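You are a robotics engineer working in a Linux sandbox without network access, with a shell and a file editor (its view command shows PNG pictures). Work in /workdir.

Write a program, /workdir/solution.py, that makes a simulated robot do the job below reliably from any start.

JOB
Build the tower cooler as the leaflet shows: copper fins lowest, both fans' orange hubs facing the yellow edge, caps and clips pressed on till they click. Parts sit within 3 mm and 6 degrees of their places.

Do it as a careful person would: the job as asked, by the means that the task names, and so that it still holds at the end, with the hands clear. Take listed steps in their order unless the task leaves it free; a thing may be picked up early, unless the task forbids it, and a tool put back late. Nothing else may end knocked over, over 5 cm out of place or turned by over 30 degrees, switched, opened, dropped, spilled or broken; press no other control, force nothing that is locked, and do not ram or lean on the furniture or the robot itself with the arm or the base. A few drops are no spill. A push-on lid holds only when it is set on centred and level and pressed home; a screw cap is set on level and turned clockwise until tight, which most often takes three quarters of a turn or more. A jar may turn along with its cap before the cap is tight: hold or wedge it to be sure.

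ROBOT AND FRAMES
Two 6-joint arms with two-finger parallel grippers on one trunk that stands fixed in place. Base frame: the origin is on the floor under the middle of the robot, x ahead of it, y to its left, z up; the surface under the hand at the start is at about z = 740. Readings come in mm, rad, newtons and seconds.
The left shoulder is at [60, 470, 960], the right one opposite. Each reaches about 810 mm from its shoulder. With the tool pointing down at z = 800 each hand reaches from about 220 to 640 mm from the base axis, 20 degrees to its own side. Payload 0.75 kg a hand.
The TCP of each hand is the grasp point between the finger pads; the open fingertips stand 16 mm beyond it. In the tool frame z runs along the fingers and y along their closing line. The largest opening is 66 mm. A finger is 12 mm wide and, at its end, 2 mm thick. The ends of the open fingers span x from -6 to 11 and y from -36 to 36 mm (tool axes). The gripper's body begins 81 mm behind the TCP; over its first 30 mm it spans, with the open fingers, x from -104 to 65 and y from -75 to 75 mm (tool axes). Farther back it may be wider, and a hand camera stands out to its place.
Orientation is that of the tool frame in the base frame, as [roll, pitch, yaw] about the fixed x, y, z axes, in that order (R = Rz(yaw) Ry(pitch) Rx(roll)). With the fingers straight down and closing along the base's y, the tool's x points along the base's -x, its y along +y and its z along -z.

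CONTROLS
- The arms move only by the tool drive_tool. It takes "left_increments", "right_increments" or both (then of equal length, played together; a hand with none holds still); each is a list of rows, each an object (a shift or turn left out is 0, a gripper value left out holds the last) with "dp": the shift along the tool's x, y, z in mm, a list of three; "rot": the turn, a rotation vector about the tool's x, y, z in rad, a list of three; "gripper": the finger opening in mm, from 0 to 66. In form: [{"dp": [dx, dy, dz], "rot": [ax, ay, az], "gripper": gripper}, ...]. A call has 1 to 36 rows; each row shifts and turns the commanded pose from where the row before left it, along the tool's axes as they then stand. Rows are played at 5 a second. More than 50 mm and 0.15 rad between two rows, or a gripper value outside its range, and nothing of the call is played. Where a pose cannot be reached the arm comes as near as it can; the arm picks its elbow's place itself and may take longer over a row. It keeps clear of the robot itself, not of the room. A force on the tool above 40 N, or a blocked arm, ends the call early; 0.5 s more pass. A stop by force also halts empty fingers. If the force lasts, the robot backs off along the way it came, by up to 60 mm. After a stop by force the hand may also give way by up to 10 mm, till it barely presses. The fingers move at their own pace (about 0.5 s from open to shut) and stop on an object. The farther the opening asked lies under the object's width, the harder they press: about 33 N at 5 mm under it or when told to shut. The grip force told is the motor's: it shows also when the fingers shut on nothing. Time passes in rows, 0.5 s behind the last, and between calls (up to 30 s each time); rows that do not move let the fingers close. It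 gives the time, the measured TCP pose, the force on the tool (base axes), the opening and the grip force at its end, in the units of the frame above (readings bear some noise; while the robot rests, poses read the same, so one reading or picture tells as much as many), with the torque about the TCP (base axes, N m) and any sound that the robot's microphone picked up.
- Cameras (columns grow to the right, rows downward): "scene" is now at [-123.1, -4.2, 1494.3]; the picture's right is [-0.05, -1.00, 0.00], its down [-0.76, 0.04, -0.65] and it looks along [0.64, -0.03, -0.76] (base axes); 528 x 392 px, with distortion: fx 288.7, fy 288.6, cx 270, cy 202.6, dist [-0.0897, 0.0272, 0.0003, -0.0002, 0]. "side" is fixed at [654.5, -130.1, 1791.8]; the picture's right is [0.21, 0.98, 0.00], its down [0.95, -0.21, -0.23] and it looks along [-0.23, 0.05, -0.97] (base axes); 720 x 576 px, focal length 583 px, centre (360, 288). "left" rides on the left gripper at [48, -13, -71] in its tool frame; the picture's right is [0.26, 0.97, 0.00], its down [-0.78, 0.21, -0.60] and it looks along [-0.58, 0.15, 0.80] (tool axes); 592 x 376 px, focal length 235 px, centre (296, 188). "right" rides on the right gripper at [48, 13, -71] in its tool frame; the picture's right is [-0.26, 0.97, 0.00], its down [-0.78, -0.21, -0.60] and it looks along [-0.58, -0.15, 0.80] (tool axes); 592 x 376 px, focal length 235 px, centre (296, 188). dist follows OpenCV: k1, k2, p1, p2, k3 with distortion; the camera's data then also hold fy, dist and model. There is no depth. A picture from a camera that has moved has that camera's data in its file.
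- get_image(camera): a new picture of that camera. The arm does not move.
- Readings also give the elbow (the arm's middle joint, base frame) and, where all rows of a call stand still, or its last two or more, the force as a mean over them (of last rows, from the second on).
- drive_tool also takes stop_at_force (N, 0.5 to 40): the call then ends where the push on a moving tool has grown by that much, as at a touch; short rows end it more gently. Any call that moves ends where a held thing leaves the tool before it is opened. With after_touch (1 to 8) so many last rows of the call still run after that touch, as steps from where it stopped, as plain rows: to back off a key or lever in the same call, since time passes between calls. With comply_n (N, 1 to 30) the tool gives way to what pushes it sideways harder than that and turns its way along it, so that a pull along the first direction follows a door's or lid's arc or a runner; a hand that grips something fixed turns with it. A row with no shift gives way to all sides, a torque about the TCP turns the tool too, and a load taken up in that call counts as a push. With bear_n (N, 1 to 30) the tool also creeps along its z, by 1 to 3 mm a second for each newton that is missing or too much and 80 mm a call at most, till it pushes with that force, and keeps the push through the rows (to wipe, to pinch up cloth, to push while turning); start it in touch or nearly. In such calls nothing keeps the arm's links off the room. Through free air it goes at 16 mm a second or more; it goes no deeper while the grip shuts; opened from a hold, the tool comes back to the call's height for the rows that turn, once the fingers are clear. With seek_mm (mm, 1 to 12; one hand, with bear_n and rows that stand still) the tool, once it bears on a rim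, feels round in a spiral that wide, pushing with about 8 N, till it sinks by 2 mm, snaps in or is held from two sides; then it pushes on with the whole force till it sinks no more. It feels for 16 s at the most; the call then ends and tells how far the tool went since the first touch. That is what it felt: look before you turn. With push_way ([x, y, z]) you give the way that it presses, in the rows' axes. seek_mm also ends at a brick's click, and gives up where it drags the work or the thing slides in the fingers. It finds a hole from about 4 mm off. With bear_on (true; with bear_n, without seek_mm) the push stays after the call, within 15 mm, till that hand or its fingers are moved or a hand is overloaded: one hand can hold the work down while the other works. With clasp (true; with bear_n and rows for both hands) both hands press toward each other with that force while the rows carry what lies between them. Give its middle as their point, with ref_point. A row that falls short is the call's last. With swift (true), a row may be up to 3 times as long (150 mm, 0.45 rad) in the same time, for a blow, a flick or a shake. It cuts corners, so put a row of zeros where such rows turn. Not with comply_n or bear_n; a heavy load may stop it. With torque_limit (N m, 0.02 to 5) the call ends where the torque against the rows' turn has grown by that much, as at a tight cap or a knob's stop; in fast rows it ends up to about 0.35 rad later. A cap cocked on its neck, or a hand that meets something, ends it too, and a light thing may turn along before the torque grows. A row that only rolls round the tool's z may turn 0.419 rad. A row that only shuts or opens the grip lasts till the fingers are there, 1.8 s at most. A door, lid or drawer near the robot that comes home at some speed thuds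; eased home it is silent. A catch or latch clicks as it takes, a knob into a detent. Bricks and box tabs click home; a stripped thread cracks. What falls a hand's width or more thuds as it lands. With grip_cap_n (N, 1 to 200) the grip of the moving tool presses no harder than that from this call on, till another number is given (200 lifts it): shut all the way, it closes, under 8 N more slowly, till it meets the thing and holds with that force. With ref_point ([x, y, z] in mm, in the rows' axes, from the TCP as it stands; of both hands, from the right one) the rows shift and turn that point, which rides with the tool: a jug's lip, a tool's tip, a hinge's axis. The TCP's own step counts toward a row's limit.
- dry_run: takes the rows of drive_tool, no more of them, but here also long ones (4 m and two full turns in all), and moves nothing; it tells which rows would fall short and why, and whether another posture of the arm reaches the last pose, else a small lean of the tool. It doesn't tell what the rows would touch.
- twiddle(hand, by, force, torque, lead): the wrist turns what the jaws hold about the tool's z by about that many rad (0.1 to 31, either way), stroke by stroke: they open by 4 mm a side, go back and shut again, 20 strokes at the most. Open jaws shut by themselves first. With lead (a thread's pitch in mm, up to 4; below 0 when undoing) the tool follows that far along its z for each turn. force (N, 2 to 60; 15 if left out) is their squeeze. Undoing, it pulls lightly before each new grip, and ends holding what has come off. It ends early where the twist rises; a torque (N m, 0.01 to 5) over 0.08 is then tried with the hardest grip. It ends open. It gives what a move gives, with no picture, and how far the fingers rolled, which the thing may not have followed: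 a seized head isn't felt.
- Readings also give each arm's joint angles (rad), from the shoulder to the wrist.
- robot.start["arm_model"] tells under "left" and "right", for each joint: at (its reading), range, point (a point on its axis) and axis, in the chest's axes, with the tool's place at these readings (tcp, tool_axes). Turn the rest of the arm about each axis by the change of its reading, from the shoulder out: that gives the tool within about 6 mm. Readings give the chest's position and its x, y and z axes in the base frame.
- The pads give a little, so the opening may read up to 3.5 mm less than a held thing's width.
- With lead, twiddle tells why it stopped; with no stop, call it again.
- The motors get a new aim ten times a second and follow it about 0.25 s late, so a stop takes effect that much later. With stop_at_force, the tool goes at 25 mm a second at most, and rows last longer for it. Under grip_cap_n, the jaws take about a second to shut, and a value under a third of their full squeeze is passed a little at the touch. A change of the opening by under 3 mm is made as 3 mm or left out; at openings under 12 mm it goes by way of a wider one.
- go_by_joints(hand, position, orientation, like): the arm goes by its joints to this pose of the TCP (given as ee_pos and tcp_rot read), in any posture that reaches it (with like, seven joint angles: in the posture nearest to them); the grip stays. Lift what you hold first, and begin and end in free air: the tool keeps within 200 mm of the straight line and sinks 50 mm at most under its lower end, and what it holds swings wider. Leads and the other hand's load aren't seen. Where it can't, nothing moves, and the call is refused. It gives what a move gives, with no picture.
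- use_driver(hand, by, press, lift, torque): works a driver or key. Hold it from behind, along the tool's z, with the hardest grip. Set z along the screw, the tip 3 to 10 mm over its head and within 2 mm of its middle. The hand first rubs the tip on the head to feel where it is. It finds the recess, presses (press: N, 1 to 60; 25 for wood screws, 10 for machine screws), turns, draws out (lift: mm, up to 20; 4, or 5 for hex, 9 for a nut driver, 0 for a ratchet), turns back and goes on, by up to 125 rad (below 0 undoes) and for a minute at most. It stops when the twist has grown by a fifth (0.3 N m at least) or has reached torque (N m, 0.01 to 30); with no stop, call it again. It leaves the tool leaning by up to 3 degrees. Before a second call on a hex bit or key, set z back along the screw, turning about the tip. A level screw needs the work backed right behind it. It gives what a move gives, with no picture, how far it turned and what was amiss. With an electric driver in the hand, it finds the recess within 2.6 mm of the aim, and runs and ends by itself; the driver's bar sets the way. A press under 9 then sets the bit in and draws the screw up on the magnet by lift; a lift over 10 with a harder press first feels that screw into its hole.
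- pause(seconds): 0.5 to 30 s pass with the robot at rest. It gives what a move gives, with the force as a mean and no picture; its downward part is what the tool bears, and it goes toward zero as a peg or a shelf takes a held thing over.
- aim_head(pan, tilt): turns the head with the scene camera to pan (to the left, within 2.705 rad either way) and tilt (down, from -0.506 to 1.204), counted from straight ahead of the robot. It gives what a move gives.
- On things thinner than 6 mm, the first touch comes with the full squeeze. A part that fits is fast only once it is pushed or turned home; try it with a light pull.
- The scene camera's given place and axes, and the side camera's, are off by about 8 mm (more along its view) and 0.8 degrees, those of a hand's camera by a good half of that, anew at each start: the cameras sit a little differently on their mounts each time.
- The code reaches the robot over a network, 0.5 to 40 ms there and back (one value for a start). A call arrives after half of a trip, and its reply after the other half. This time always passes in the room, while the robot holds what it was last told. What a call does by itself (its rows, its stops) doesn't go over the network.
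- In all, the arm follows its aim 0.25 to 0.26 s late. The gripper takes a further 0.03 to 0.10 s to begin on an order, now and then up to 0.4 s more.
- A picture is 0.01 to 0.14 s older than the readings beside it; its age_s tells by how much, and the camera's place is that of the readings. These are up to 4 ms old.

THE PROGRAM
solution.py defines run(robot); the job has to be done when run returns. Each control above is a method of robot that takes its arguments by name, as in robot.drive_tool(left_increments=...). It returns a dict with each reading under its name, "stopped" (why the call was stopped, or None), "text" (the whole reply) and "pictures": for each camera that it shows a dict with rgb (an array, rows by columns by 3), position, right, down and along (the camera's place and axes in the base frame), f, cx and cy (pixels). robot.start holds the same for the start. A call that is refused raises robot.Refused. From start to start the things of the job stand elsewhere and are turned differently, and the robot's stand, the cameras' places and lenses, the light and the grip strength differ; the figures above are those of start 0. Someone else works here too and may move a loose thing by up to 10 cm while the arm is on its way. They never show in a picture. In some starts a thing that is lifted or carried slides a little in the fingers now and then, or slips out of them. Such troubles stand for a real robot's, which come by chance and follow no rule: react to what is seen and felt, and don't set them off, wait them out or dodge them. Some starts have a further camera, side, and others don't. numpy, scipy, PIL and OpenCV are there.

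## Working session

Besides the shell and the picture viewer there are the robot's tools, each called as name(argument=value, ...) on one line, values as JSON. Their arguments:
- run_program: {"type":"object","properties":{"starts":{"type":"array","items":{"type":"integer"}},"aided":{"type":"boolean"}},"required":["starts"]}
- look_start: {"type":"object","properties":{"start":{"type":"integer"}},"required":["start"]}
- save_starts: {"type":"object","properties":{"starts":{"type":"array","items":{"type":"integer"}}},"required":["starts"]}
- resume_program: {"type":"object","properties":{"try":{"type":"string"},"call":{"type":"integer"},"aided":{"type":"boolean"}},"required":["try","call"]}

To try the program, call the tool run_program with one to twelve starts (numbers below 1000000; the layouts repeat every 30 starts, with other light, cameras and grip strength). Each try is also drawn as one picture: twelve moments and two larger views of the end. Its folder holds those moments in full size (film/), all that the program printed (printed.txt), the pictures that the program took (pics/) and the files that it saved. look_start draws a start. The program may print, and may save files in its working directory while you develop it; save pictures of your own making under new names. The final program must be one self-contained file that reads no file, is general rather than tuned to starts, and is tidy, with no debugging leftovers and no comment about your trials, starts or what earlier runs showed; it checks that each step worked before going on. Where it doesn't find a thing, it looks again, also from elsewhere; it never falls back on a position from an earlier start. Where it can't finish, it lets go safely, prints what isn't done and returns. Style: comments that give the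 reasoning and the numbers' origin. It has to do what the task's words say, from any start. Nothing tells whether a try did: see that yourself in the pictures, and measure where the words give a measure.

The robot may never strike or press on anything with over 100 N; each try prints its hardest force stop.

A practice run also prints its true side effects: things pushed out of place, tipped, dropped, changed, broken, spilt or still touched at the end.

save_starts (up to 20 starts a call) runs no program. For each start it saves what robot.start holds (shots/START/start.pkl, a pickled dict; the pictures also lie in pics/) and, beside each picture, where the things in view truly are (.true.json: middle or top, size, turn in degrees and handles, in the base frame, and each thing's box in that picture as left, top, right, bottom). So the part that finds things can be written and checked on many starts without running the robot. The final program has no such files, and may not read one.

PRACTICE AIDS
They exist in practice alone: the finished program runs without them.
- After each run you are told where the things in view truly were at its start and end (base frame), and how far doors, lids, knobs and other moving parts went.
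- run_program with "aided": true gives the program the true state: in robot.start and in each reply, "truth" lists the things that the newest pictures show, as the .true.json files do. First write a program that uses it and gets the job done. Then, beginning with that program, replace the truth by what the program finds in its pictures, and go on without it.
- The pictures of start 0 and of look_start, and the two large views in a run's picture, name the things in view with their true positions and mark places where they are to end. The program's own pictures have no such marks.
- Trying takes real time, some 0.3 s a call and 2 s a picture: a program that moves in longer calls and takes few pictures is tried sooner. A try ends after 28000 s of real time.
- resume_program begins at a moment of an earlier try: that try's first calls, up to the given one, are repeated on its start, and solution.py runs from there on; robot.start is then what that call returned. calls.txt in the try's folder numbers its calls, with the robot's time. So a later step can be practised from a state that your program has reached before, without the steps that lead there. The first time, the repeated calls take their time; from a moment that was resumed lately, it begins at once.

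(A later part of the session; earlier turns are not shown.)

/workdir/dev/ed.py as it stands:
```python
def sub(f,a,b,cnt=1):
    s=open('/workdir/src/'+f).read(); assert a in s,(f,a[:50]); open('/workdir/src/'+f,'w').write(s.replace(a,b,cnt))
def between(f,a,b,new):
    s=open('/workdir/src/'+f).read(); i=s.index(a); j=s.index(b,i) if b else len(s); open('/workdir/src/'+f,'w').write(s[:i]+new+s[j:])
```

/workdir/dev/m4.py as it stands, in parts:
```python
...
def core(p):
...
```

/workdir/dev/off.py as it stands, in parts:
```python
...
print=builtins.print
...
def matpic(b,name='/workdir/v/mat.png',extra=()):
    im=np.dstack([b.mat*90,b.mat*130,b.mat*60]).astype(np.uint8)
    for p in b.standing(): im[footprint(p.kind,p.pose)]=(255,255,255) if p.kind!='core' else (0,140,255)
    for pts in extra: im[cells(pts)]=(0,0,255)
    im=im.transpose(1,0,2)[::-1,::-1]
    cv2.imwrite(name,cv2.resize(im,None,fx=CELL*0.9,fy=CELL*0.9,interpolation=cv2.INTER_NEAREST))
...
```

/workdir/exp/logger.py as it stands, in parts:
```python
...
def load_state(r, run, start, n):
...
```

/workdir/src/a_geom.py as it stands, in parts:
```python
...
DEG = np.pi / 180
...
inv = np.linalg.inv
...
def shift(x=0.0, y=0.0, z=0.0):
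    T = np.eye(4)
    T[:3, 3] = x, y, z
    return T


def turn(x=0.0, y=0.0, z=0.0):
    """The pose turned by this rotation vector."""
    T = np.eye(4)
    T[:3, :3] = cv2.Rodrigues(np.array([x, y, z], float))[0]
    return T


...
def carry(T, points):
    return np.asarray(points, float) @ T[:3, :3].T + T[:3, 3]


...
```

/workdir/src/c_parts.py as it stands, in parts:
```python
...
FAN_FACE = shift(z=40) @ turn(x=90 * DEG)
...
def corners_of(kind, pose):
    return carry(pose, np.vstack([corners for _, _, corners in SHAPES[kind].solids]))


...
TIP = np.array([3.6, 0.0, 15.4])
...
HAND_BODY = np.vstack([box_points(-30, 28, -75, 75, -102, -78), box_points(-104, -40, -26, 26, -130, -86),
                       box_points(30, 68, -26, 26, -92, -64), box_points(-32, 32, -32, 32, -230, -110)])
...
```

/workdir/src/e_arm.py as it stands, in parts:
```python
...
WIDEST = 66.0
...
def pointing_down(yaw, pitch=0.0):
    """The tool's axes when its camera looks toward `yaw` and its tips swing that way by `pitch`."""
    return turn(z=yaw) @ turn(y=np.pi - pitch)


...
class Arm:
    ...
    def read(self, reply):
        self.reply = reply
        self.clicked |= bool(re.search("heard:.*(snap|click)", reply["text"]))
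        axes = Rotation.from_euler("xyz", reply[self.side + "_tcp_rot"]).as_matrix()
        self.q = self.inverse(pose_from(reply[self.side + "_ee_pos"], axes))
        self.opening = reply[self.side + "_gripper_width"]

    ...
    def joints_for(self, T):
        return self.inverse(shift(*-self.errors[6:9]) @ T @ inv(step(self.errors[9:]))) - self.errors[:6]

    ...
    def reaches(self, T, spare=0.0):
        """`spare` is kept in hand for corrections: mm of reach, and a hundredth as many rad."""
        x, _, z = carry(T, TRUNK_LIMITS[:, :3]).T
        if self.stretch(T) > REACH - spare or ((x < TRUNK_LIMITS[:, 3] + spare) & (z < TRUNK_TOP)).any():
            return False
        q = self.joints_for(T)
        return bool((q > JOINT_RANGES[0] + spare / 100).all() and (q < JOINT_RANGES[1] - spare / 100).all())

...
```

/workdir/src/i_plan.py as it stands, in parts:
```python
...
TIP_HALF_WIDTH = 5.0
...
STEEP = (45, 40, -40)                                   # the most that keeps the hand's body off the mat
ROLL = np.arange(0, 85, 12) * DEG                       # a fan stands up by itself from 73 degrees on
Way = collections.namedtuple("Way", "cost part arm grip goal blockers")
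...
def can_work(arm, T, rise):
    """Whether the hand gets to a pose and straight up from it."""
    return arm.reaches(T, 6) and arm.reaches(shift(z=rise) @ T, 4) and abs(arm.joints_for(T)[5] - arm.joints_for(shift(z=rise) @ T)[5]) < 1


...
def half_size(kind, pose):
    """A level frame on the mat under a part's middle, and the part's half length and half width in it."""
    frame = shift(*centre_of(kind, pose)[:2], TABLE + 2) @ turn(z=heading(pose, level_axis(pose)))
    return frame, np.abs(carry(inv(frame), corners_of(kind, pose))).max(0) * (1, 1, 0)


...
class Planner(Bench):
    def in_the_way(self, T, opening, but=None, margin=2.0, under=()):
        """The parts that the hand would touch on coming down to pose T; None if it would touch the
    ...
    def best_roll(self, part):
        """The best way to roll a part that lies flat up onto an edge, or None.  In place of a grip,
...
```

```bash
cd /workdir; cat > /tmp/t1.py <<'E'
import sys; sys.path.insert(0,'/workdir/dev')
from off import *
b=load_state(None,27,21,752)
part=b.lost[0]
part.pose = shift(548,-252,752.5) @ inv(FAN_FACE)
print(part.pose, corners_of('fan',part.pose).min(0), corners_of('fan',part.pose).max(0))
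b.loose.append(part)
self=b
(frame, half), top = half_size(part.kind, part.pose), corners_of(part.kind, part.pose)[:, 2].max()
print(frame, half, top)
thickness, room, ways = 25, self.room([part]), []
for quarter, flip, pitch, arm in itertools.product(range(4), (0, np.pi), (0, 12, 24, 35, -15), self.arms[1:]):
    width, length = np.roll(half[:2], quarter)
    edge = shift(z=top - thickness - frame[2, 3]) @ frame @ turn(z=quarter * np.pi / 2) @ shift(y=-length)
    hand = (shift(0, 2 * length, thickness - 11) @ turn(x=-10 * DEG) @ shift(0, -31.5, TIP_HALF_WIDTH * abs(np.sin(pitch * DEG)))
            @ pointing_down(flip, pitch * DEG) @ shift(*-TIP))
    poses = [edge @ turn(x=angle) @ hand for angle in ROLL]
    ok=can_work(arm, poses[0], 35), ''.join('01'[int(arm.reaches(T,12))] for T in poses)
    if ok[0] and '0' not in ok[1]:
        print(quarter, round(flip), pitch, ok, np.abs(np.diff([arm.joints_for(T) for T in poses], axis=0)).max().round(2), [None if (n:=self.in_the_way(T, WIDEST, part)) is None else len(n) for T in poses], [carry(T,HAND_BODY)[:,2].min().round() for T in poses[-3:]])
    else: print(quarter, round(flip), pitch, ok)
matpic(b)
E
python /tmp/t1.py 2>&1 | cut -c1-220 | head -70
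```

```text
[[   1.     0.     0.   548. ]
 [   0.     0.     1.  -292. ]
 [   0.    -1.     0.   752.5]
 [   0.     0.     0.     1. ]] [ 508. -292.  740.] [ 588. -212.  765.]
[[   1.    0.    0.  548.]
 [   0.    1.    0. -252.]
 [   0.    0.    1.  742.]
 [   0.    0.    0.    1.]] [40. 40.  0.] 765.0
0 0 0 (np.True_, '11111111') 0.27 [0, 0, 0, 0, 0, 0, 0, None] [np.float64(795.0), np.float64(770.0), np.float64(744.0)]
0 0 12 (np.True_, '11111111') 0.39 [0, 0, 0, 0, 0, 0, 0, None] [np.float64(791.0), np.float64(767.0), np.float64(743.0)]
0 0 24 (np.True_, '11111111') 0.76 [0, 0, 0, 0, 0, 0, None, None] [np.float64(784.0), np.float64(763.0), np.float64(740.0)]
0 0 35 (np.True_, '11001111')
0 0 -15 (False, '00111110')
0 3 0 (np.True_, '10001111')
0 3 12 (False, '00000110')
0 3 24 (False, '00000000')
0 3 35 (False, '00000000')
0 3 -15 (np.True_, '11001111')
1 0 0 (np.True_, '11000000')
1 0 12 (np.True_, '11100000')
1 0 24 (np.True_, '11100000')
1 0 35 (np.True_, '11100000')
1 0 -15 (np.True_, '11000000')
1 3 0 (np.True_, '11000000')
1 3 12 (np.True_, '11000000')
1 3 24 (np.True_, '11000000')
1 3 35 (np.True_, '10000000')
1 3 -15 (np.True_, '11100000')
2 0 0 (False, '01110000')
2 0 12 (False, '00000000')
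2 0 24 (False, '00000000')
2 0 35 (False, '00000000')
2 0 -15 (False, '01111000')
2 3 0 (np.True_, '11100000')
2 3 12 (np.True_, '11111000')
2 3 24 (np.True_, '11111000')
2 3 35 (False, '01111100')
2 3 -15 (np.True_, '10000000')
3 0 0 (np.True_, '11110111')
3 0 12 (False, '01110111')
3 0 24 (False, '01110011')
3 0 35 (False, '00110011')
3 0 -15 (np.True_, '11110011')
3 3 0 (np.True_, '11111111') 0.78 [0, 0, 0, 0, 0, 0, 0, None] [np.float64(795.0), np.float64(770.0), np.float64(744.0)]
3 3 12 (np.True_, '11110111')
3 3 24 (np.True_, '11110000')
3 3 35 (np.True_, '11110100')
3 3 -15 (False, '01111111')
```

```bash
cd /workdir; cat src/e_arm.py | cut -c1-200
```

```text
# ======================================================================================
# The arms.  Link sizes and joint ranges are those of robot.start["arm_model"].
# ======================================================================================
TABLE = 740.0
CRUISE = TABLE + 140    # hands and loads travel above this: the finished tower is 126 high
WIDEST = 66.0
UPPER_ARM, FOREARM, HAND, ELBOW_BEND = 305.85, 300.0, 199.75, 0.19596
REACH = 598.0           # of the wrist's centre, a little short of the stretched arm
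# The robot keeps these points of a hand (x, y, z in the tool frame) at least so far ahead of its
# trunk, unless they are above it; both from dry runs.
TRUNK_LIMITS, TRUNK_TOP = np.array([(0, 0, 15, 175), (0, 75, -90, 175), (0, -75, -90, 175), (0, 0, -HAND, 210)]), 1040.0
JOINT_AXES = (2, 1, 1, 2, 1, 2)
JOINT_RANGES = np.array([[-2.9, -1.7, 0.1, -2.9, 0.15, -2.9], [2.9, 1.22, 3.0, 2.9, 2.1, 2.9]])
# A joint stands still until its aim is this far ahead of it (measured by coming to the same
# pose from both sides).
PLAY = np.array([3.5, 11.5, 6.0, 2.5, 1.0, 4.5]) * 1e-3

STIFFNESS = np.array([87, 290, 190, 77, 200, 40]) * 1e3     # N mm per rad, from the joints' lag under a known pull


class Trouble(Exception):
    """Something did not go as planned; the step is begun again from what can be seen."""


class Failure(Exception):
    """The job cannot be finished."""


def pose_from(position, axes):
    T = shift(*position)
    T[:3, :3] = Rotation.from_matrix(axes).as_matrix()
    return T


def camera_pose(data):
    return pose_from(data["position"], np.c_[data["right"], data["down"], data["along"]])


def pointing_down(yaw, pitch=0.0):
    """The tool's axes when its camera looks toward `yaw` and its tips swing that way by `pitch`."""
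    return turn(z=yaw) @ turn(y=np.pi - pitch)


def sag(q):
    """How far the joints hang from their aims under the arm's own weight (measured)."""
    return np.array([0, 6 + 15 * np.sin(q[1] + ELBOW_BEND) + 6 * np.sin(q[1] + q[2]), 8.5, 0, -2, 0]) * 1e-3


class Arm:
    """Poses are true ones: `errors` (six joint zeros, a shift of the shoulder and a misfit of the
    hand, all learnt from pictures) stand between them and the joint readings q."""

    def __init__(self, robot, side):
        self.robot, self.side = robot, side
        self.shoulder = np.array([60.0, 470.0 if side == "left" else -470.0, 960.0])
        self.errors = np.zeros(15)
        self.load = None        # the part in the fingers
        self.grasp = None       # that part's pose in the tool frame
        self.held = None        # the pose that was planned
        self.taken = None       # and the one in which it was taken, or was last seen to have slipped to
        self.hold = None        # how it is held
        self.picture = None     # the first picture with it
        self.clicked = False    # whether a click was heard since this was last cleared
        self.read(robot.pause(seconds=0.5))
        self.aim, self.grip = self.q - sag(self.q), self.opening     # what the motors were last told
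        shots = []
        for opening in (WIDEST, 38, 12):
            self.set_grip(opening)
            shots.append((robot.get_image(camera=side)["pictures"][side], self.opening))
        self.told_mount = inv(self.chain(self.q)[-1]) @ camera_pose(shots[-1][0])
        self.mount = camera_mount(shots, self.told_mount)

    def read(self, reply):
        self.reply = reply
        self.clicked |= bool(re.search("heard:.*(snap|click)", reply["text"]))
        axes = Rotation.from_euler("xyz", reply[self.side + "_tcp_rot"]).as_matrix()
        self.q = self.inverse(pose_from(reply[self.side + "_ee_pos"], axes))
        self.opening = reply[self.side + "_gripper_width"]

    # ---- kinematics
    def chain(self, q):
        """The frames of the six joints and of the tool."""
        waist = shift(*self.shoulder) @ turn(z=q[0])
        shoulder = waist @ turn(y=q[1] + ELBOW_BEND)
        elbow = shoulder @ shift(z=UPPER_ARM) @ turn(y=q[2] - ELBOW_BEND)
        forearm = elbow @ turn(z=q[3])
        wrist = forearm @ shift(z=FOREARM) @ turn(y=q[4])
        hand = wrist @ turn(z=q[5])
        return waist, shoulder, elbow, forearm, wrist, hand, hand @ shift(z=HAND)

    def inverse(self, T):
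        w = T[:3, 3] - HAND * T[:3, 2] - self.shoulder
        d, waist, rise = norm(w), np.arctan2(w[1], w[0]), np.arctan2(np.hypot(w[0], w[1]), w[2])
        upper = rise - np.arccos(np.clip((UPPER_ARM ** 2 + d * d - FOREARM ** 2) / (2 * UPPER_ARM * d), -1, 1))
        fore = rise + np.arccos(np.clip((FOREARM ** 2 + d * d - UPPER_ARM ** 2) / (2 * FOREARM * d), -1, 1))
        M = (turn(z=waist) @ turn(y=fore))[:3, :3].T @ T[:3, :3]
        return np.array([waist, upper - ELBOW_BEND, fore - upper + ELBOW_BEND, np.arctan2(M[1, 2], M[0, 2]),
                         np.arccos(np.clip(M[2, 2], -1, 1)), np.arctan2(M[2, 1], -M[2, 0])])

    def pose_at(self, q):
        return shift(*self.errors[6:9]) @ self.chain(q + self.errors[:6])[-1] @ step(self.errors[9:])

    @property
    def pose(self):
        return self.pose_at(self.q)

    def joints_for(self, T):
        return self.inverse(shift(*-self.errors[6:9]) @ T @ inv(step(self.errors[9:]))) - self.errors[:6]

    def stretch(self, T):
        """How far the wrist's centre is from the shoulder at this pose."""
        return norm(T[:3, 3] - HAND * T[:3, 2] - self.shoulder - self.errors[6:9])

    def reaches(self, T, spare=0.0):
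        """`spare` is kept in hand for corrections: mm of reach, and a hundredth as many rad."""
        x, _, z = carry(T, TRUNK_LIMITS[:, :3]).T
        if self.stretch(T) > REACH - spare or ((x < TRUNK_LIMITS[:, 3] + spare) & (z < TRUNK_TOP)).any():
            return False
        q = self.joints_for(T)
        return bool((q > JOINT_RANGES[0] + spare / 100).all() and (q < JOINT_RANGES[1] - spare / 100).all())

    def drawn_in(self, T):
        """The pose moved level toward the shoulder as far as is needed to reach it."""
        w = T[:3, 3] - HAND * T[:3, 2] - self.shoulder - self.errors[6:9]
        excess = norm(w[:2]) - np.sqrt(max((REACH - 3) ** 2 - w[2] ** 2, 1.0))
        return shift(*-unit(w[:2]) * max(excess, 0.0)) @ T

    def strain(self, q, force):
        """How far the joints' aims must lead for the fingertips to exert this force."""
        frames = self.chain(q)
        tips = carry(frames[-1], TIP)
        return np.array([np.cross(tips - T[:3, 3], force) @ T[:3, k] for T, k in zip(frames, JOINT_AXES)]) / STIFFNESS

    # ---- motion
    def drive(self, aims, grip=None, delay=0, **options):
        """Send joint aims as rows, and a new opening after `delay` of them.  A call that ends early
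        or falls short leaves the aim unknown."""
        T, rows, firsts = self.chain(self.aim)[-1], [], []
        for q in aims:
            firsts.append(len(rows))
            goal, excess = self.chain(q)[-1], np.inf
            while excess > 1:
                d = offset(T, goal)
                excess = max(norm(d[:3]) / 48, norm(d[3:]) / 0.145, 1)
                d = np.r_[(d[:3] / excess).round(1), (d[3:] / excess).round(3)]     # so that rounding cannot add up
                rows.append({"dp": d[:3].tolist(), "rot": d[3:].tolist()})
                T = T @ step(d)
        if grip is not None:
            rows[firsts[delay]]["gripper"] = self.grip = float(grip)
        self.aim = self.inverse(T)
        for i in range(0, len(rows), 36):
            self.read(self.robot.drive_tool(**{self.side + "_increments": rows[i:i + 36]}, **options))
            if self.reply["stopped"] or "out of reach" in self.reply["text"]:
                self.aim = self.q - sag(self.q)
                raise Trouble("the %s arm %s" % (self.side, (self.reply["stopped"] or "fell short").split(";")[0]))
        if self.load is not None and not self.holds_on():
            raise Trouble("the %s has left the fingers" % self.load.kind)

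    def take(self, part, grip, grasp):
        self.load, self.hold, self.held, self.taken, self.grasp = part, grip.hold, grip.held, grasp, grasp

    def holds_on(self):
        return self.opening > 0.6 * self.hold.width - 1

    def follow(self, path, grip=None, free=True, delay=0, press=0.0):
        """Go through these joint readings, pressing down with so many newtons.  A joint that has to move
        or to press is aimed ahead by its play; any other at the middle of it, where friction holds it still."""
        lead, aims, strain = np.zeros(6), [], self.strain(path[0], -press * UP)
        for before, q in zip([self.q] + path, path):
            lead = np.clip(lead + (q - before) / 1e-3, -1, 1)
            aims.append(q - sag(q) + strain + np.clip(np.rint(lead * 0.7) + strain / 0.01, -1, 1) * PLAY)
        self.drive(aims + [aims[-1]] * (len(aims) > 2), grip, delay)
        if free:
            # What is left over in free air shows that the robot's aim isn't quite where we take it to be.
            self.aim = self.aim + 0.7 * np.clip(self.q - path[-1], -0.03, 0.03) * (np.abs(lead) > 0.7)

    def paced(self, corners, pace):
        """Rows along a chain of joint readings, at most `pace` mm and pace / 320 rad each."""
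        corners = np.array(corners)
        poses = [self.chain(q)[-1] for q in corners]
        steps = [max(norm(d[:3]), 320 * norm(d[3:]), 1e-6) for d in map(offset, poses, poses[1:])]
        way = np.r_[0, np.cumsum(steps)]
        n = int(np.ceil(way[-1] / pace))
        speed = np.minimum(1, np.minimum(np.arange(n + 2) + 1, n + 2 - np.arange(n + 2)) / 3) if n > 1 else np.ones(1)
        speed = np.insert(speed, len(speed) // 2, np.ones(max(0, int(np.ceil(way[-1] / pace - speed.sum())))))
        marks = np.cumsum(speed) / speed.sum() * way[-1]
        return list(np.array([np.interp(marks, way, column) for column in corners.T]).T)

    def straight(self, A, B):
        """Joint readings along the straight way from A to B."""
        d = offset(A, B)
        n = int(max(norm(d[:3]) / 8, norm(d[3:]) / 0.05)) + 1
        return [self.joints_for(self.drawn_in(A @ step(d * k / n))) if k < n else self.joints_for(B) for k in range(1, n + 1)]

    def move(self, *poses, pace=25.0, grip=None, free=True):
        """Go in straight lines through these poses."""
        if not self.reaches(poses[-1], -5):
            raise Trouble("the %s arm cannot reach a pose" % self.side)
        corners = [self.q]
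        for A, B in zip((self.pose,) + poses, poses):
            corners += self.straight(A, B)
        if np.abs(np.diff(corners, axis=0)).max() > 0.5:
            raise Trouble("the %s wrist would have to flip" % self.side)
        self.follow(self.paced(corners, pace), grip, free)

    def set_grip(self, opening, **options):
        self.drive([self.aim] * 4, opening, **options)

    def relax(self):
        """Stop pressing on whatever is touched."""
        self.drive([self.q - sag(self.q)] * 2)

    def lowest(self, T):
        """The height of the lowest point of the hand or its load."""
        points = hand_points(self.opening)
        if self.load is not None:
            points = np.vstack([points] + [carry(self.grasp, corners) for _, _, corners in SHAPES[self.load.kind].solids])
        return carry(T, points)[:, 2].min()

    def raised(self, T, floor=CRUISE):
        return self.drawn_in(shift(z=max(0.0, floor - self.lowest(T))) @ T)

    def travel(self, T, grip=None, floor=CRUISE):
        """Rise, swing over by the joints (which keeps the wrist inside its range), and come down."""
        if not self.reaches(T, -5):
            raise Trouble("the %s arm cannot reach a pose" % self.side)
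        here = self.pose
        start, end = self.raised(here, floor), self.raised(T, floor)
        q0, q1 = self.joints_for(start), self.joints_for(end)
        over = [self.joints_for(self.raised(self.pose_at(q0 + (q1 - q0) * t), floor)) for t in np.linspace(0, 1, 13)[1:]]
        corners = [self.q] + self.straight(here, start) + over + self.straight(end, T)
        path = self.paced(corners, 40.0 if self.load is None else 30.0)
        # The fingers move only when they are clear of everything.
        self.follow(path, grip, delay=next((k for k, q in enumerate(path) if self.lowest(self.pose_at(q)) > floor - 15), 0))

    def park(self):
        """Fold up beside the work, where the other arm never comes."""
        rest = shift(270, self.shoulder[1] * 1.1, 960) @ pointing_down(0.0)
        if norm(self.pose[:3, 3] - rest[:3, 3]) > 60:
            self.travel(rest)

    # ---- looking
    def look(self):
        data = self.robot.get_image(camera=self.side)["pictures"][self.side]
        self.q = self.inverse(camera_pose(data) @ inv(self.told_mount))
        picture = Picture(data, self.pose @ self.mount)
        picture.blind = picture.outline(finger_shape(self.opening), self.pose, 3)
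        picture.arm, picture.q = self, self.q
        return picture

    def viewpoint(self, target, distance, yaw=None, pitch=0.0, floor=CRUISE):
        """A pose that shows `target` in the clear band above the fingers, as nearly as wished."""
        outward = np.arctan2(*(np.asarray(target[:2]) - self.shoulder[:2])[::-1])
        ray = self.mount[:3, :3] @ unit([0.0, -0.46, 1.0])
        for more in np.arange(0, 60, 5) * DEG:
            for share in (1.0, 0.6, 0.3, 0.0):
                T = pointing_down(outward + share * wrap((outward if yaw is None else yaw) - outward), pitch + more)
                sight = T[:3, :3] @ ray
                T[:3, 3] = target - distance * sight - T[:3, :3] @ self.mount[:3, 3]
                T[:3, 3] += sight * max(0.0, floor - self.lowest(T)) / sight[2]
                if self.reaches(T, 3):
                    return T
        return None
```

```bash
cd /workdir; python - <<'E'
exec(open('/workdir/dev/ed.py').read())
sub('i_plan.py',"ROLL = np.arange(0, 85, 12) * DEG                       #","ROLL = np.linspace(0, 81, 10) * DEG                     #")
E
cat > /tmp/t2.py <<'E'
import sys; sys.path.insert(0,'/workdir/dev')
from off import *
b=load_state(None,27,21,752)
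part=b.lost[0]
b.loose=[part]
b.mat[:]=True
b.core.pose=shift(2000,0,0)@b.core.pose
t=time.time()
for x in (300,380,460,540,620,680):
    row=[]
    for y in (-450,-350,-250,-150,-50,0):
        s=''
        for yaw in (0,15,30,45,60,75):
            part.pose = shift(x,y,752.5) @ turn(z=yaw*DEG) @ inv(FAN_FACE)
            w=b.best_roll(part)
            s+='.' if w is None else w.arm.side[0]
        row.append(s)
    print(x,' '.join(row))
print(time.time()-t)
E
python /tmp/t2.py 2>&1 | cut -c1-220 | head -70
```

```text
300 rr..rr rrrrrr rrrrrr .rrrr. .rrr.. .rrlll
380 rrr.rr rrrr.r rrrr.r rrrr.. rrr... ......
460 rrrrrr rrrrrr rrrrrr rr..rr ...... ......
540 .rrrrr r.rrrr r..rrr ...... ...... ......
620 ...... ...... ...... ...... ...... ......
680 ...... ...... ...... ...... ...... ......
7.570843696594238
```

```bash
cd /workdir; cat src/h_bench.py | cut -c1-200; cat src/m_job.py | cut -c1-200; cat exp/logger.py | cut -c1-200
```

```text
# Views that cover the bench: (x, y, the way the camera looks).  The second set looks from other
# sides, for what the first one missed.
VIEWS = [{"right": [(300, -110, 0.2), (420, -110, 0.2), (540, -110, 0.2), (670, -110, 0.2), (670, -380, 0.2), (540, -380, 0.2),
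                    (420, -380, 0.2), (300, -380, 0.2), (400, -270, 1.7), (450, -80, 1.7), (520, -380, -1.2)],
          "left": [(300, 170, -0.2), (420, 170, -0.2), (540, 170, -0.2), (620, 60, -0.2), (400, 20, -1.8), (430, 250, 1.0)]},
         {"right": [(x, y, yaw) for y, yaw in ((-480, -1.0), (-330, 1.2), (-180, -0.6), (-30, 1.2)) for x in (290, 430, 570, 690)],
          "left": [(x, y, yaw) for y, yaw in ((300, -1.2), (120, 0.6)) for x in (300, 450, 600)]}]
CELL = BENCH[1, 0] - BENCH[0, 0]
GRID = len(set(BENCH[:, 1])), len(set(BENCH[:, 0]))
NOWHERE = np.zeros(GRID, bool)


def cells(points):
    """Row and column of the bench's grid under each point."""
    index = np.clip(np.rint((points[..., 1::-1] - BENCH[0, 1::-1]) / CELL), 0, np.subtract(GRID, 1)).astype(int)
    return index[..., 0], index[..., 1]


def footprint(kind, pose, margin=0.0):
    """The grid cells under a part."""
    mask = np.zeros(GRID, np.uint8)
    cv2.fillConvexPoly(mask, cv2.convexHull(np.array(cells(corners_of(kind, pose))[::-1], np.int32).T.copy()), 1)
    return cv2.dilate(mask, cv2.getStructuringElement(cv2.MORPH_ELLIPSE, (2 * round(margin / CELL) + 1,) * 2)) > 0


def middle(part):
    return centre_of(part.kind, part.pose)


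def believed(stays):
    """The best attested stays of each kind.  Larger parts go first, and what would stand
    inside one of them is some detail of it."""
    chosen = []
    for kind, count in COUNTS.items():
        taken = np.zeros(GRID, bool)
        for part in chosen:
            if part.kind != "cover" or kind == "fan":
                taken |= footprint(part.kind, part.pose, 20 if kind == "fan" and part.kind in ("copper", "aluminium") else 0)
        candidates = [s for s in stays if s.kind == kind and (kind == "clip" or not taken[cells(middle(s))])]
        chosen += sorted(candidates, key=lambda s: -s.evidence)[:count]
    return chosen


class Bench:
    """The parts that are still loose, the tower, and where the mat is bare."""

    def __init__(self, robot):
        self.arms = [Arm(robot, "left"), Arm(robot, "right")]
        self.loose = []
        self.lost = []                  # parts that are not where they were
        self.core = None
        self.sited = False              # whether the core stands where it is to be built on
        self.built = []                 # (kind, pose on the core) of what has been put on
        self.tower = SHAPES["core"]
        self.mat = np.zeros(GRID, bool)

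    def other(self, arm):
        return self.arms[arm is self.arms[0]]

    def shape_of(self, part):
        return self.tower if part is self.core else SHAPES[part.kind]

    def standing(self, but=None):
        return [part for part in self.loose + [self.core] if part not in (None, but)]

    def add_to_tower(self, kind, seat):
        """The more play a part has on the tower, the less its edges say about where the rods are."""
        self.built.append((kind, seat))
        self.tower = Shape().add(self.tower).add(SHAPES[kind], seat, {"cap": 1.0, "cover": 0.5, "cradle": 0.5}.get(kind, 0.1))

    def take_away(self, part):
        """What lay with bare mat all round it leaves bare mat."""
        self.loose.remove(part)
        under = footprint(part.kind, part.pose, 12 if part.kind == "fan" else 8)
        around = footprint(part.kind, part.pose, 20) & ~under
        for other in self.standing():
            around &= ~footprint(other.kind, other.pose, 8)
        if around.any() and self.mat[around].mean() > 0.85:
            self.mat |= under

    def lose(self, part):
        """Note that a part has to be looked for; returns the trouble to be raised."""
        if part in self.loose:
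            self.take_away(part)
        self.lost.append(part)
        return Trouble("the %s is not where it was" % part.kind)

    def note_mat(self, picture):
        pixels = picture.project(BENCH + TABLE * UP)
        bare = cv2.erode(colours(picture)["mat"].astype(np.uint8), np.ones((2, 2), np.uint8))
        self.mat |= (picture.shows(pixels) & (picture.at(bare, pixels) > 0)).reshape(GRID)

    def look(self, arm):
        picture = arm.look()
        self.note_mat(picture)
        return picture

    def view(self, arm, target, distance, yaw=None):
        """A picture of a place, or None if the arm cannot get one."""
        pose = arm.viewpoint(np.asarray(target, float), distance, yaw)
        if pose is not None and arm.load is None:
            self.other(arm).park()
            arm.travel(pose, grip=0)
            return arm.look()

    def nearest_arm(self, place):
        return min(self.arms, key=lambda arm: (arm.load is not None, norm(place - arm.shoulder)))

    def closer_views(self, part, k):
        """Two views from either side of a part; the larger k, the more from the side."""
        place = middle(part)
        arm = self.nearest_arm(place)
        if part.kind == "fan" and k and not part.awkward:       # its faces show best at the wide picture's ends
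            outward = np.arctan2(*(place - arm.shoulder)[1::-1])
            return [(arm, place + side * (60 + 30 * k) * part.pose[:3, 1], 250, outward + wrap(heading(part.pose) - outward, np.pi)) for side in (-1, 1)]
        return [(arm, place + side * 50 * part.pose[:3, level_axis(part.pose)], 260, side * (0.4 + 0.5 * k)) for side in (-1, 1)]

    def wide_views(self, views):
        return [(arm, (x, y, TABLE), 370, yaw) for arm in self.arms[::-1] for x, y, yaw in views[arm.side]]

    # ---- finding everything
    def survey(self):
        """Look over the whole bench, and again closely at whatever stays doubtful."""
        pictures, sightings = [], []

        def take(views):
            for picture in filter(None, (self.view(*view) for view in views)):
                pictures.append(copy.copy(picture))     # without the large maps that are made next
                sightings.extend(Sighting(picture, kind, fit) for kind, fit in parts_in(picture))
            return believed(reconciled(self.arms, sightings))

        for views in VIEWS:
            parts = take(self.wide_views(views))
            for k in range(3):
                closer = [view for part in parts if part.doubtful for view in self.closer_views(part, k)]
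                parts = take(closer) if closer else parts
            if len(parts) == sum(COUNTS.values()) and not any(part.doubtful for part in parts):
                break
        while pictures:
            picture = pictures.pop()
            picture.camera = picture.arm.pose_at(picture.q) @ picture.arm.mount
            self.note_mat(picture)
        for part in parts:
            print("   survey", part.kind, part.pose[:3, 3], round(lean(part.pose) / DEG), round(part.evidence, 2), round(part.hub, 2))
            part.settle()
            if part.kind == "cap" and any(p.kind == "cover" and footprint(p.kind, p.pose)[cells(middle(part))] for p in parts):
                part.pose = level(part.pose, TABLE + PLATE)
        # What has not been seen is searched for one by one, beginning in the middle of the bench.
        self.lost = [Stay(kind, shift(450, -100, TABLE)) for kind in COUNTS for _ in range(COUNTS[kind] - sum(p.kind == kind for p in parts))]
        self.core = next(part for part in parts + self.lost if part.kind == "core")
        self.loose = [part for part in parts if part is not self.core]

    # ---- finding one part again
    def screens_for(self, part):
        """(shape, pose) of what may hide some of a part."""
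        return [(self.shape_of(p), p.pose) for p in self.standing(part) if norm(p.pose[:3, 3] - part.pose[:3, 3]) < 160]

    def strays(self, picture, part):
        """Sightings of this part's kind, however it lies, that no known part accounts for."""
        kind, others = part.kind, self.standing(part)
        tower = [(self.tower, self.core.pose)] * (part is not self.core)

        def unknown(fit):
            place = centre_of(kind, fit.pose)
            return corners_of(kind, fit.pose)[:, 2].min() > TABLE - 20 and not any(
                norm(middle(p) - place) < 14 if p.kind == kind else self.shape_of(p).depth(carry(inv(p.pose), place[None]))[0] > 0 for p in others)

        if kind == "cap":       # a sighting does not tell its height, so the known caps are blanked out
            for pose in [p.pose for p in others if p.kind == kind] + [self.core.pose @ seat for k, seat in self.built if k == kind]:
                picture.blind |= picture.outline(SHAPES[kind], pose, 2)
            return [Sighting(picture, kind, fit) for fit in caps_in(picture, tower)]
        fits = list(filter(unknown, sighted(picture, kind, lies_of(kind)[0])))
        if not any(fit.share > 0.85 for fit in fits):
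            on_tower = BENCH[norm((BENCH - self.core.pose[:3, 3])[:, :2], axis=1) < 75]
            for lie, (rise, places) in itertools.product(lies_of(kind), ((0, BENCH), (40, on_tower), (100, on_tower))):
                fits += filter(unknown, sighted(picture, kind, lie._replace(rest=shift(z=rise) @ lie.rest), True, places))
        return [Sighting(picture, kind, fit, tower) for fit in distinct(fits, lambda pose: centre_of(kind, pose))]

    def sight_again(self, picture, part, stay):
        """The sighting, if any, of a lost part near where it was last seen."""
        if part.kind == "cap":
            misses = [(norm(picture.project(s.pose[:3, 3]) - picture.project(stay.pose[:3, 3])), s) for s in self.strays(picture, part)]
            return [s for miss, s in sorted(misses, key=lambda item: item[0])[:1] if miss < 25]
        screens = self.screens_for(stay) if part is not self.core else ()
        starts = [turned(stay.pose, a * DEG, centre_of(part.kind, np.eye(4))) for a in (-6, 0, 6)]
        fit = picture.find(SHAPES[part.kind], starts, 20, (15, 15, 15, 0.15, 0.15, 0.15), screens, 5)
        fit = picture.fit(SHAPES[part.kind], fit.pose, (15, 15, 15, 0.15, 0.15, 0.15), screens=screens)
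        return [Sighting(picture, part.kind, fit, screens)] * (fit.share > PROOF[part.kind][0] and fit.seen > 50)

    def examine(self, part, sighting):
        """Whether further views bear out this sighting of a lost part; if so it gets its new pose."""
        stay = Stay(part.kind, sighting.pose, [sighting])
        stay.lay(sighting.pose, False)
        for k in range(3):
            for picture in filter(None, (self.view(*view) for view in self.closer_views(stay, k))):
                stay.sightings += self.sight_again(picture, part, stay)
                adjust([], [stay])
            print("   examine", part.kind, middle(stay), round(lean(stay.pose) / DEG), [(round(s.share, 2), round(s.misfit)) for s in stay.sightings], round(stay.hub, 2))
            stay.sightings = [s for s in stay.sightings if s.misfit < 50]
            if len(stay.sightings) <= k + 1 and stay.evidence < 0.6:
                return False
            if not stay.doubtful:
                break
        if corners_of(part.kind, stay.pose)[:, 2].min() < TABLE - 7:
            return False
        stay.settle()
        part.pose, part.flat, part.rest = stay.pose, stay.flat, stay.rest
        return True

    def find_again(self, part, everywhere=True):
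        """Look for a lost part, first around its last place; whether it was found."""
        last, tried = part.pose[:3, 3] * (1, 1, 0) + TABLE * UP, []
        views = [(self.nearest_arm(last), last, 340, yaw) for yaw in (None, 1.0, -1.0)]
        views += [view for more in VIEWS if everywhere for view in self.wide_views(more)]
        for picture in filter(None, (self.view(*view) for view in views)):
            self.note_mat(picture)
            if part is self.core and self.built:        # its colours are covered up by now
                if self.measure(picture, part, 110, range(-40, 41, 10), least=0.6):
                    return True
                continue
            for sighting in self.strays(picture, part):
                if sum(norm(centre_of(part.kind, sighting.pose) - place) < 25 for place in tried) < 2:
                    tried.append(centre_of(part.kind, sighting.pose))
                    if self.examine(part, sighting):
                        self.loose += [part] * (part is not self.core)
                        return True
        return False

    # ---- finding one part exactly
    def measure(self, picture, part, reach, turns=(0,), screens=(), least=0.5):
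        """Update a part's pose from a picture, if at least this share of its edges is found."""
        screens = list(screens) + self.screens_for(part)
        if part.kind == "cap":
            fit = cap_near(picture, part.pose, reach)
        else:
            start, spread = part.resting(), (10, 10, 1.5, 0.004, 0.004, 0.1) if part.flat else (10, 10, 2.5, 0.025, 0.025, 0.1)
            fit = picture.find(self.shape_of(part), [turned(start, a * DEG) for a in turns], reach, prior_in(inv(start)[:3, :3], spread), screens)
        print("   measure", part.kind, round(fit.share, 2), round(fit.seen), offset(part.pose, fit.pose) * (1, 1, 1, 57, 57, 57),
              "" if part.kind == "cap" else painted(picture, PAINT[part.kind], fit.pose)[:, 0])
        if fit.share > least:
            part.pose = fit.pose
        return fit.share > least


# ======================================================================================
# The job.  These are the leaflet's steps, each with its seat on the core.
# ======================================================================================
STEPS = ([("cradle", shift(z=BLOCK_TOP))]
         + [(kind, shift(z=BLOCK_TOP + CRADLE_DECK + LAYER * k)) for k, kind in enumerate(["copper"] * 2 + ["aluminium"] * 4 + ["cover"])]
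         + [("cap", shift(x, y, SOCKET_SEAT)) for x, y in PIPES]
         + [("fan", shift(0, y, BLOCK_TOP + POCKET_FLOOR)) for y in (-POCKET_Y, POCKET_Y)]
         + [("clip", shift(x, y, SOCKET_SEAT)) for x, y in POSTS])


class Builder(Fitter):
    def fit_part(self, kind, seat):
        """Fetch a part, put it on, and check it.  Only then does it count as part of the tower."""
        turns = {"fan": (0,), "cap": range(0, 360, 15)}.get(kind, (0, 180))     # those that make no difference
        arm, goal = self.fetch(kind, [(0, self.core.pose @ seat @ turn(z=a * DEG)) for a in turns], ROD_TOP - seat[2, 3] + 22)
        part, seat, felt = arm.load, inv(self.core.pose) @ goal, True
        try:
            {"cap": self.snap_on, "clip": self.snap_on, "fan": self.slot}.get(kind, self.thread)(arm, seat)
        except Trouble:
            if arm.holds_on() or norm((arm.pose @ arm.grasp - self.core.pose @ seat)[:2, 3]) > 40:
                raise
            felt = False        # it slipped out over the tower, and may have fallen into place
        part.pose = self.core.pose @ seat
        self.lost.append(part)
        self.let_go(arm, 8)
        on = (kind in ("cap", "clip") and arm.clicked) or self.is_on(arm, part, seat, felt)
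        self.lost.remove(part)
        if not on:
            return
        self.add_to_tower(kind, seat)
        if kind in ("cap", "clip"):
            for _ in range(3):
                if not arm.clicked:
                    self.press_home(arm, kind, seat)
                if arm.clicked or self.tug(arm, seat) or arm.clicked:
                    return
            print("A %s is on its rod but does not click." % kind)

    def withdraw(self):
        """After trouble: note what has slipped away, and draw empty hands back."""
        for arm in self.arms:
            part, arm.load = arm.load, None
            if part is not None:
                arm.set_grip(0)
                if arm.holds_on():
                    arm.load = part
                    continue
                part.pose = arm.pose @ arm.grasp
                self.lost.append(part)
            elif arm.grip == 0 and arm.opening > 1:
                arm.set_grip(min(WIDEST, arm.opening + 10))
            if norm((arm.pose - self.other(arm).pose)[:3, 3]) < 150:
                arm.move(arm.drawn_in(arm.pose @ shift(z=-60)), pace=15)
            elif arm.lowest(arm.pose) < CRUISE - 10:
                arm.move(arm.raised(arm.pose), pace=15)

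    def unload(self):
        """Set down what is still in hand, as nearly upright as the grip allows, and if possible not
        where a lost part may have got to."""
        unsure = sum((footprint(part.kind, part.pose, 100) for part in self.lost), NOWHERE)
        for arm in self.arms:
            for reserved in (unsure, NOWHERE):
                for tilt in (0, 10, 90, 100, 180):
                    if arm.load is not None:
                        spots = self.handy_spots(arm.load, on_mat(arm.load.kind, tilt), reserved, arm)
                        _, goal = self.best_goal(arm, arm.grasp, arm.hold.width, spots, 25)
                        if goal is not None:
                            self.put(arm, goal)
            if arm.load is not None:
                raise Failure("there is no room to set the %s down" % arm.load.kind)

    def recover(self):
        """Get back to a state in which the hands are empty, and all parts' places are known and fit for a grip."""
        self.withdraw()
        self.unload()
        for _ in range(15):
            for part in sorted(self.lost, key=lambda part: part is not self.core):
                if not self.find_again(part):
                    raise Failure("a %s cannot be found" % part.kind)
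                self.lost.remove(part)
                self.sited &= part is not self.core
            awkward = [part for part in self.loose if part.awkward]
            if not awkward:
                return
            self.set_right(awkward[0])
        raise Failure("a %s has fallen and cannot be set right" % awkward[0].kind)

    def build(self):
        self.survey()
        for number, (kind, seat) in enumerate(STEPS):
            self.do_step(number, kind, seat)

    def do_step(self, number, kind, seat):
        for attempt in range(12):
            try:
                if attempt or self.lost:
                    self.recover()
                if not self.sited:
                    self.site_core()
                if len(self.built) == number:
                    self.fit_part(kind, seat)
                if len(self.built) > number:
                    return
            except Trouble as trouble:
                print("Once more, as %s." % trouble)
        raise Failure("the %s could not be put on" % kind)

    def stand_back(self):
        self.withdraw()
        self.unload()
        for arm in self.arms:
            arm.park()

# ---------------- dev logger
import pickle, time, traceback
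np.set_printoptions(precision=2, suppress=True, linewidth=200)
import builtins
_dbg = open('debug.txt', 'w'); _R = []
def print(*a):
    builtins.print('%4d' % (_R[0].n if _R else 0), *a, file=_dbg, flush=True)
    if not str(a[0]).startswith(('  ', 'route')): builtins.print(_R[0].n if _R else 0, str(' '.join(map(str, a)))[-400:] if 'Traceback' in str(a[0]) else ' '.join(map(str, a))[:90])
class Logged:
    def __init__(s, r): s.r = r; s.start = r.start; s.Refused = r.Refused; s.log = []; s.truth = r.start.get('truth'); s.n = 0; _R.append(s)
    def __getattr__(s, name):
        f = getattr(s.r, name)
        def call(**kw):
            out = f(**kw); s.n += 1
            e = dict(name=name, kw=kw, out={k: v for k, v in out.items() if k != 'pictures'}, n=s.n)
            if out.get('truth'): s.truth = out['truth']
            for l in out['text'].split('\n'):
                if l.startswith('heard'): print('   ' + l)
            e['out']['pictures'] = {c: {**p, 'rgb': cv2.imencode('.png', np.asarray(p['rgb']))[1].tobytes()} for c, p in (out.get('pictures') or {}).items() if name == 'get_image'}
            s.log.append(e); return out
        return call
    def save(s): pickle.dump(s.log, open('log.pkl', 'wb'))
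NAME={'cooler core':'core','fan cradle':'cradle','copper fin pack':'copper','aluminium fin pack':'aluminium','top cover':'cover','cooler fan':'fan','pipe cap':'cap','fan clip':'clip'}
def save_state(b, n):
    pickle.dump(dict(arms=[{k: getattr(a, k) for k in ('side','shoulder','errors','q','aim','grip','opening','told_mount','mount')} for a in b.arms], sited=b.sited,
                     parts=[(p.kind, p.pose) for p in b.standing()], extra=[(p.rest, p.flat) for p in b.standing()], lost=[(p.kind, p.pose) for p in b.lost], mat=b.mat, built=b.built), open('state_%d.
def load_state(r, run, start, n):
    import glob
    d = pickle.load(open(glob.glob('/workdir/runs/%03d_start%d/state_%d.pkl' % (run, start, n))[0], 'rb'))
    real = Arm.__init__
    def fake(s, robot, side):
        s.grip = 0; s.__dict__.update(next(a for a in d['arms'] if a['side'] == side)); s.robot = robot; s.load = s.taken = s.grasp = s.held = s.hold = s.picture = None; s.clicked = False
    Arm.__init__ = fake; b = Builder(r); Arm.__init__ = real
    parts = [Stay(k, T) for k, T in d['parts']]; b.core = next(p for p in parts if p.kind == 'core'); b.loose = [p for p in parts if p.kind != 'core']; b.mat = d['mat']
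    for p, (h, f) in zip(parts, d.get('extra', ())): p.rest, p.flat = (h if np.ndim(h) else level(p.pose, h) if f else p.pose), f
    b.sited = d.get('sited', True); b.lost = [Stay(k, T) for k, T in d.get('lost', ())]
    for k, T in d['built']: b.add_to_tower(k, T)
    if r is not None: r.n = n
    return b
def tru(r, kind): return [(t['centre'], t['yaw'], t['tilt'], t['foot_top_z']) for t in r.truth if NAME.get(t['name']) == kind]
def job(r, b, upto=16, survey=True):
    t = time.process_time()
    try:
        if survey: b.survey(); print('  survey', len(b.loose), [p.kind for p in b.lost])
        for k, (kind, seat) in list(enumerate(STEPS))[len(b.built):upto]:
            print('  STEP', k, kind); save_state(b, r.n); b.do_step(k, kind, seat)
    except Failure as e: print('FAIL', e)
    except Exception: print(traceback.format_exc())
    save_state(b, r.n)
    try:
        b.withdraw(); b.unload(); a = b.nearest_arm(b.core.pose[:3, 3])
        for yaw in (0.9, -0.9): b.view(a, b.core.pose[:3, 3] + 70 * UP, 230, yaw)
        b.stand_back(); r.get_image(camera='scene')
    except Exception: print(traceback.format_exc())
    print('built %d cpu %.0f' % (len(b.built), time.process_time() - t)); r.save()
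```

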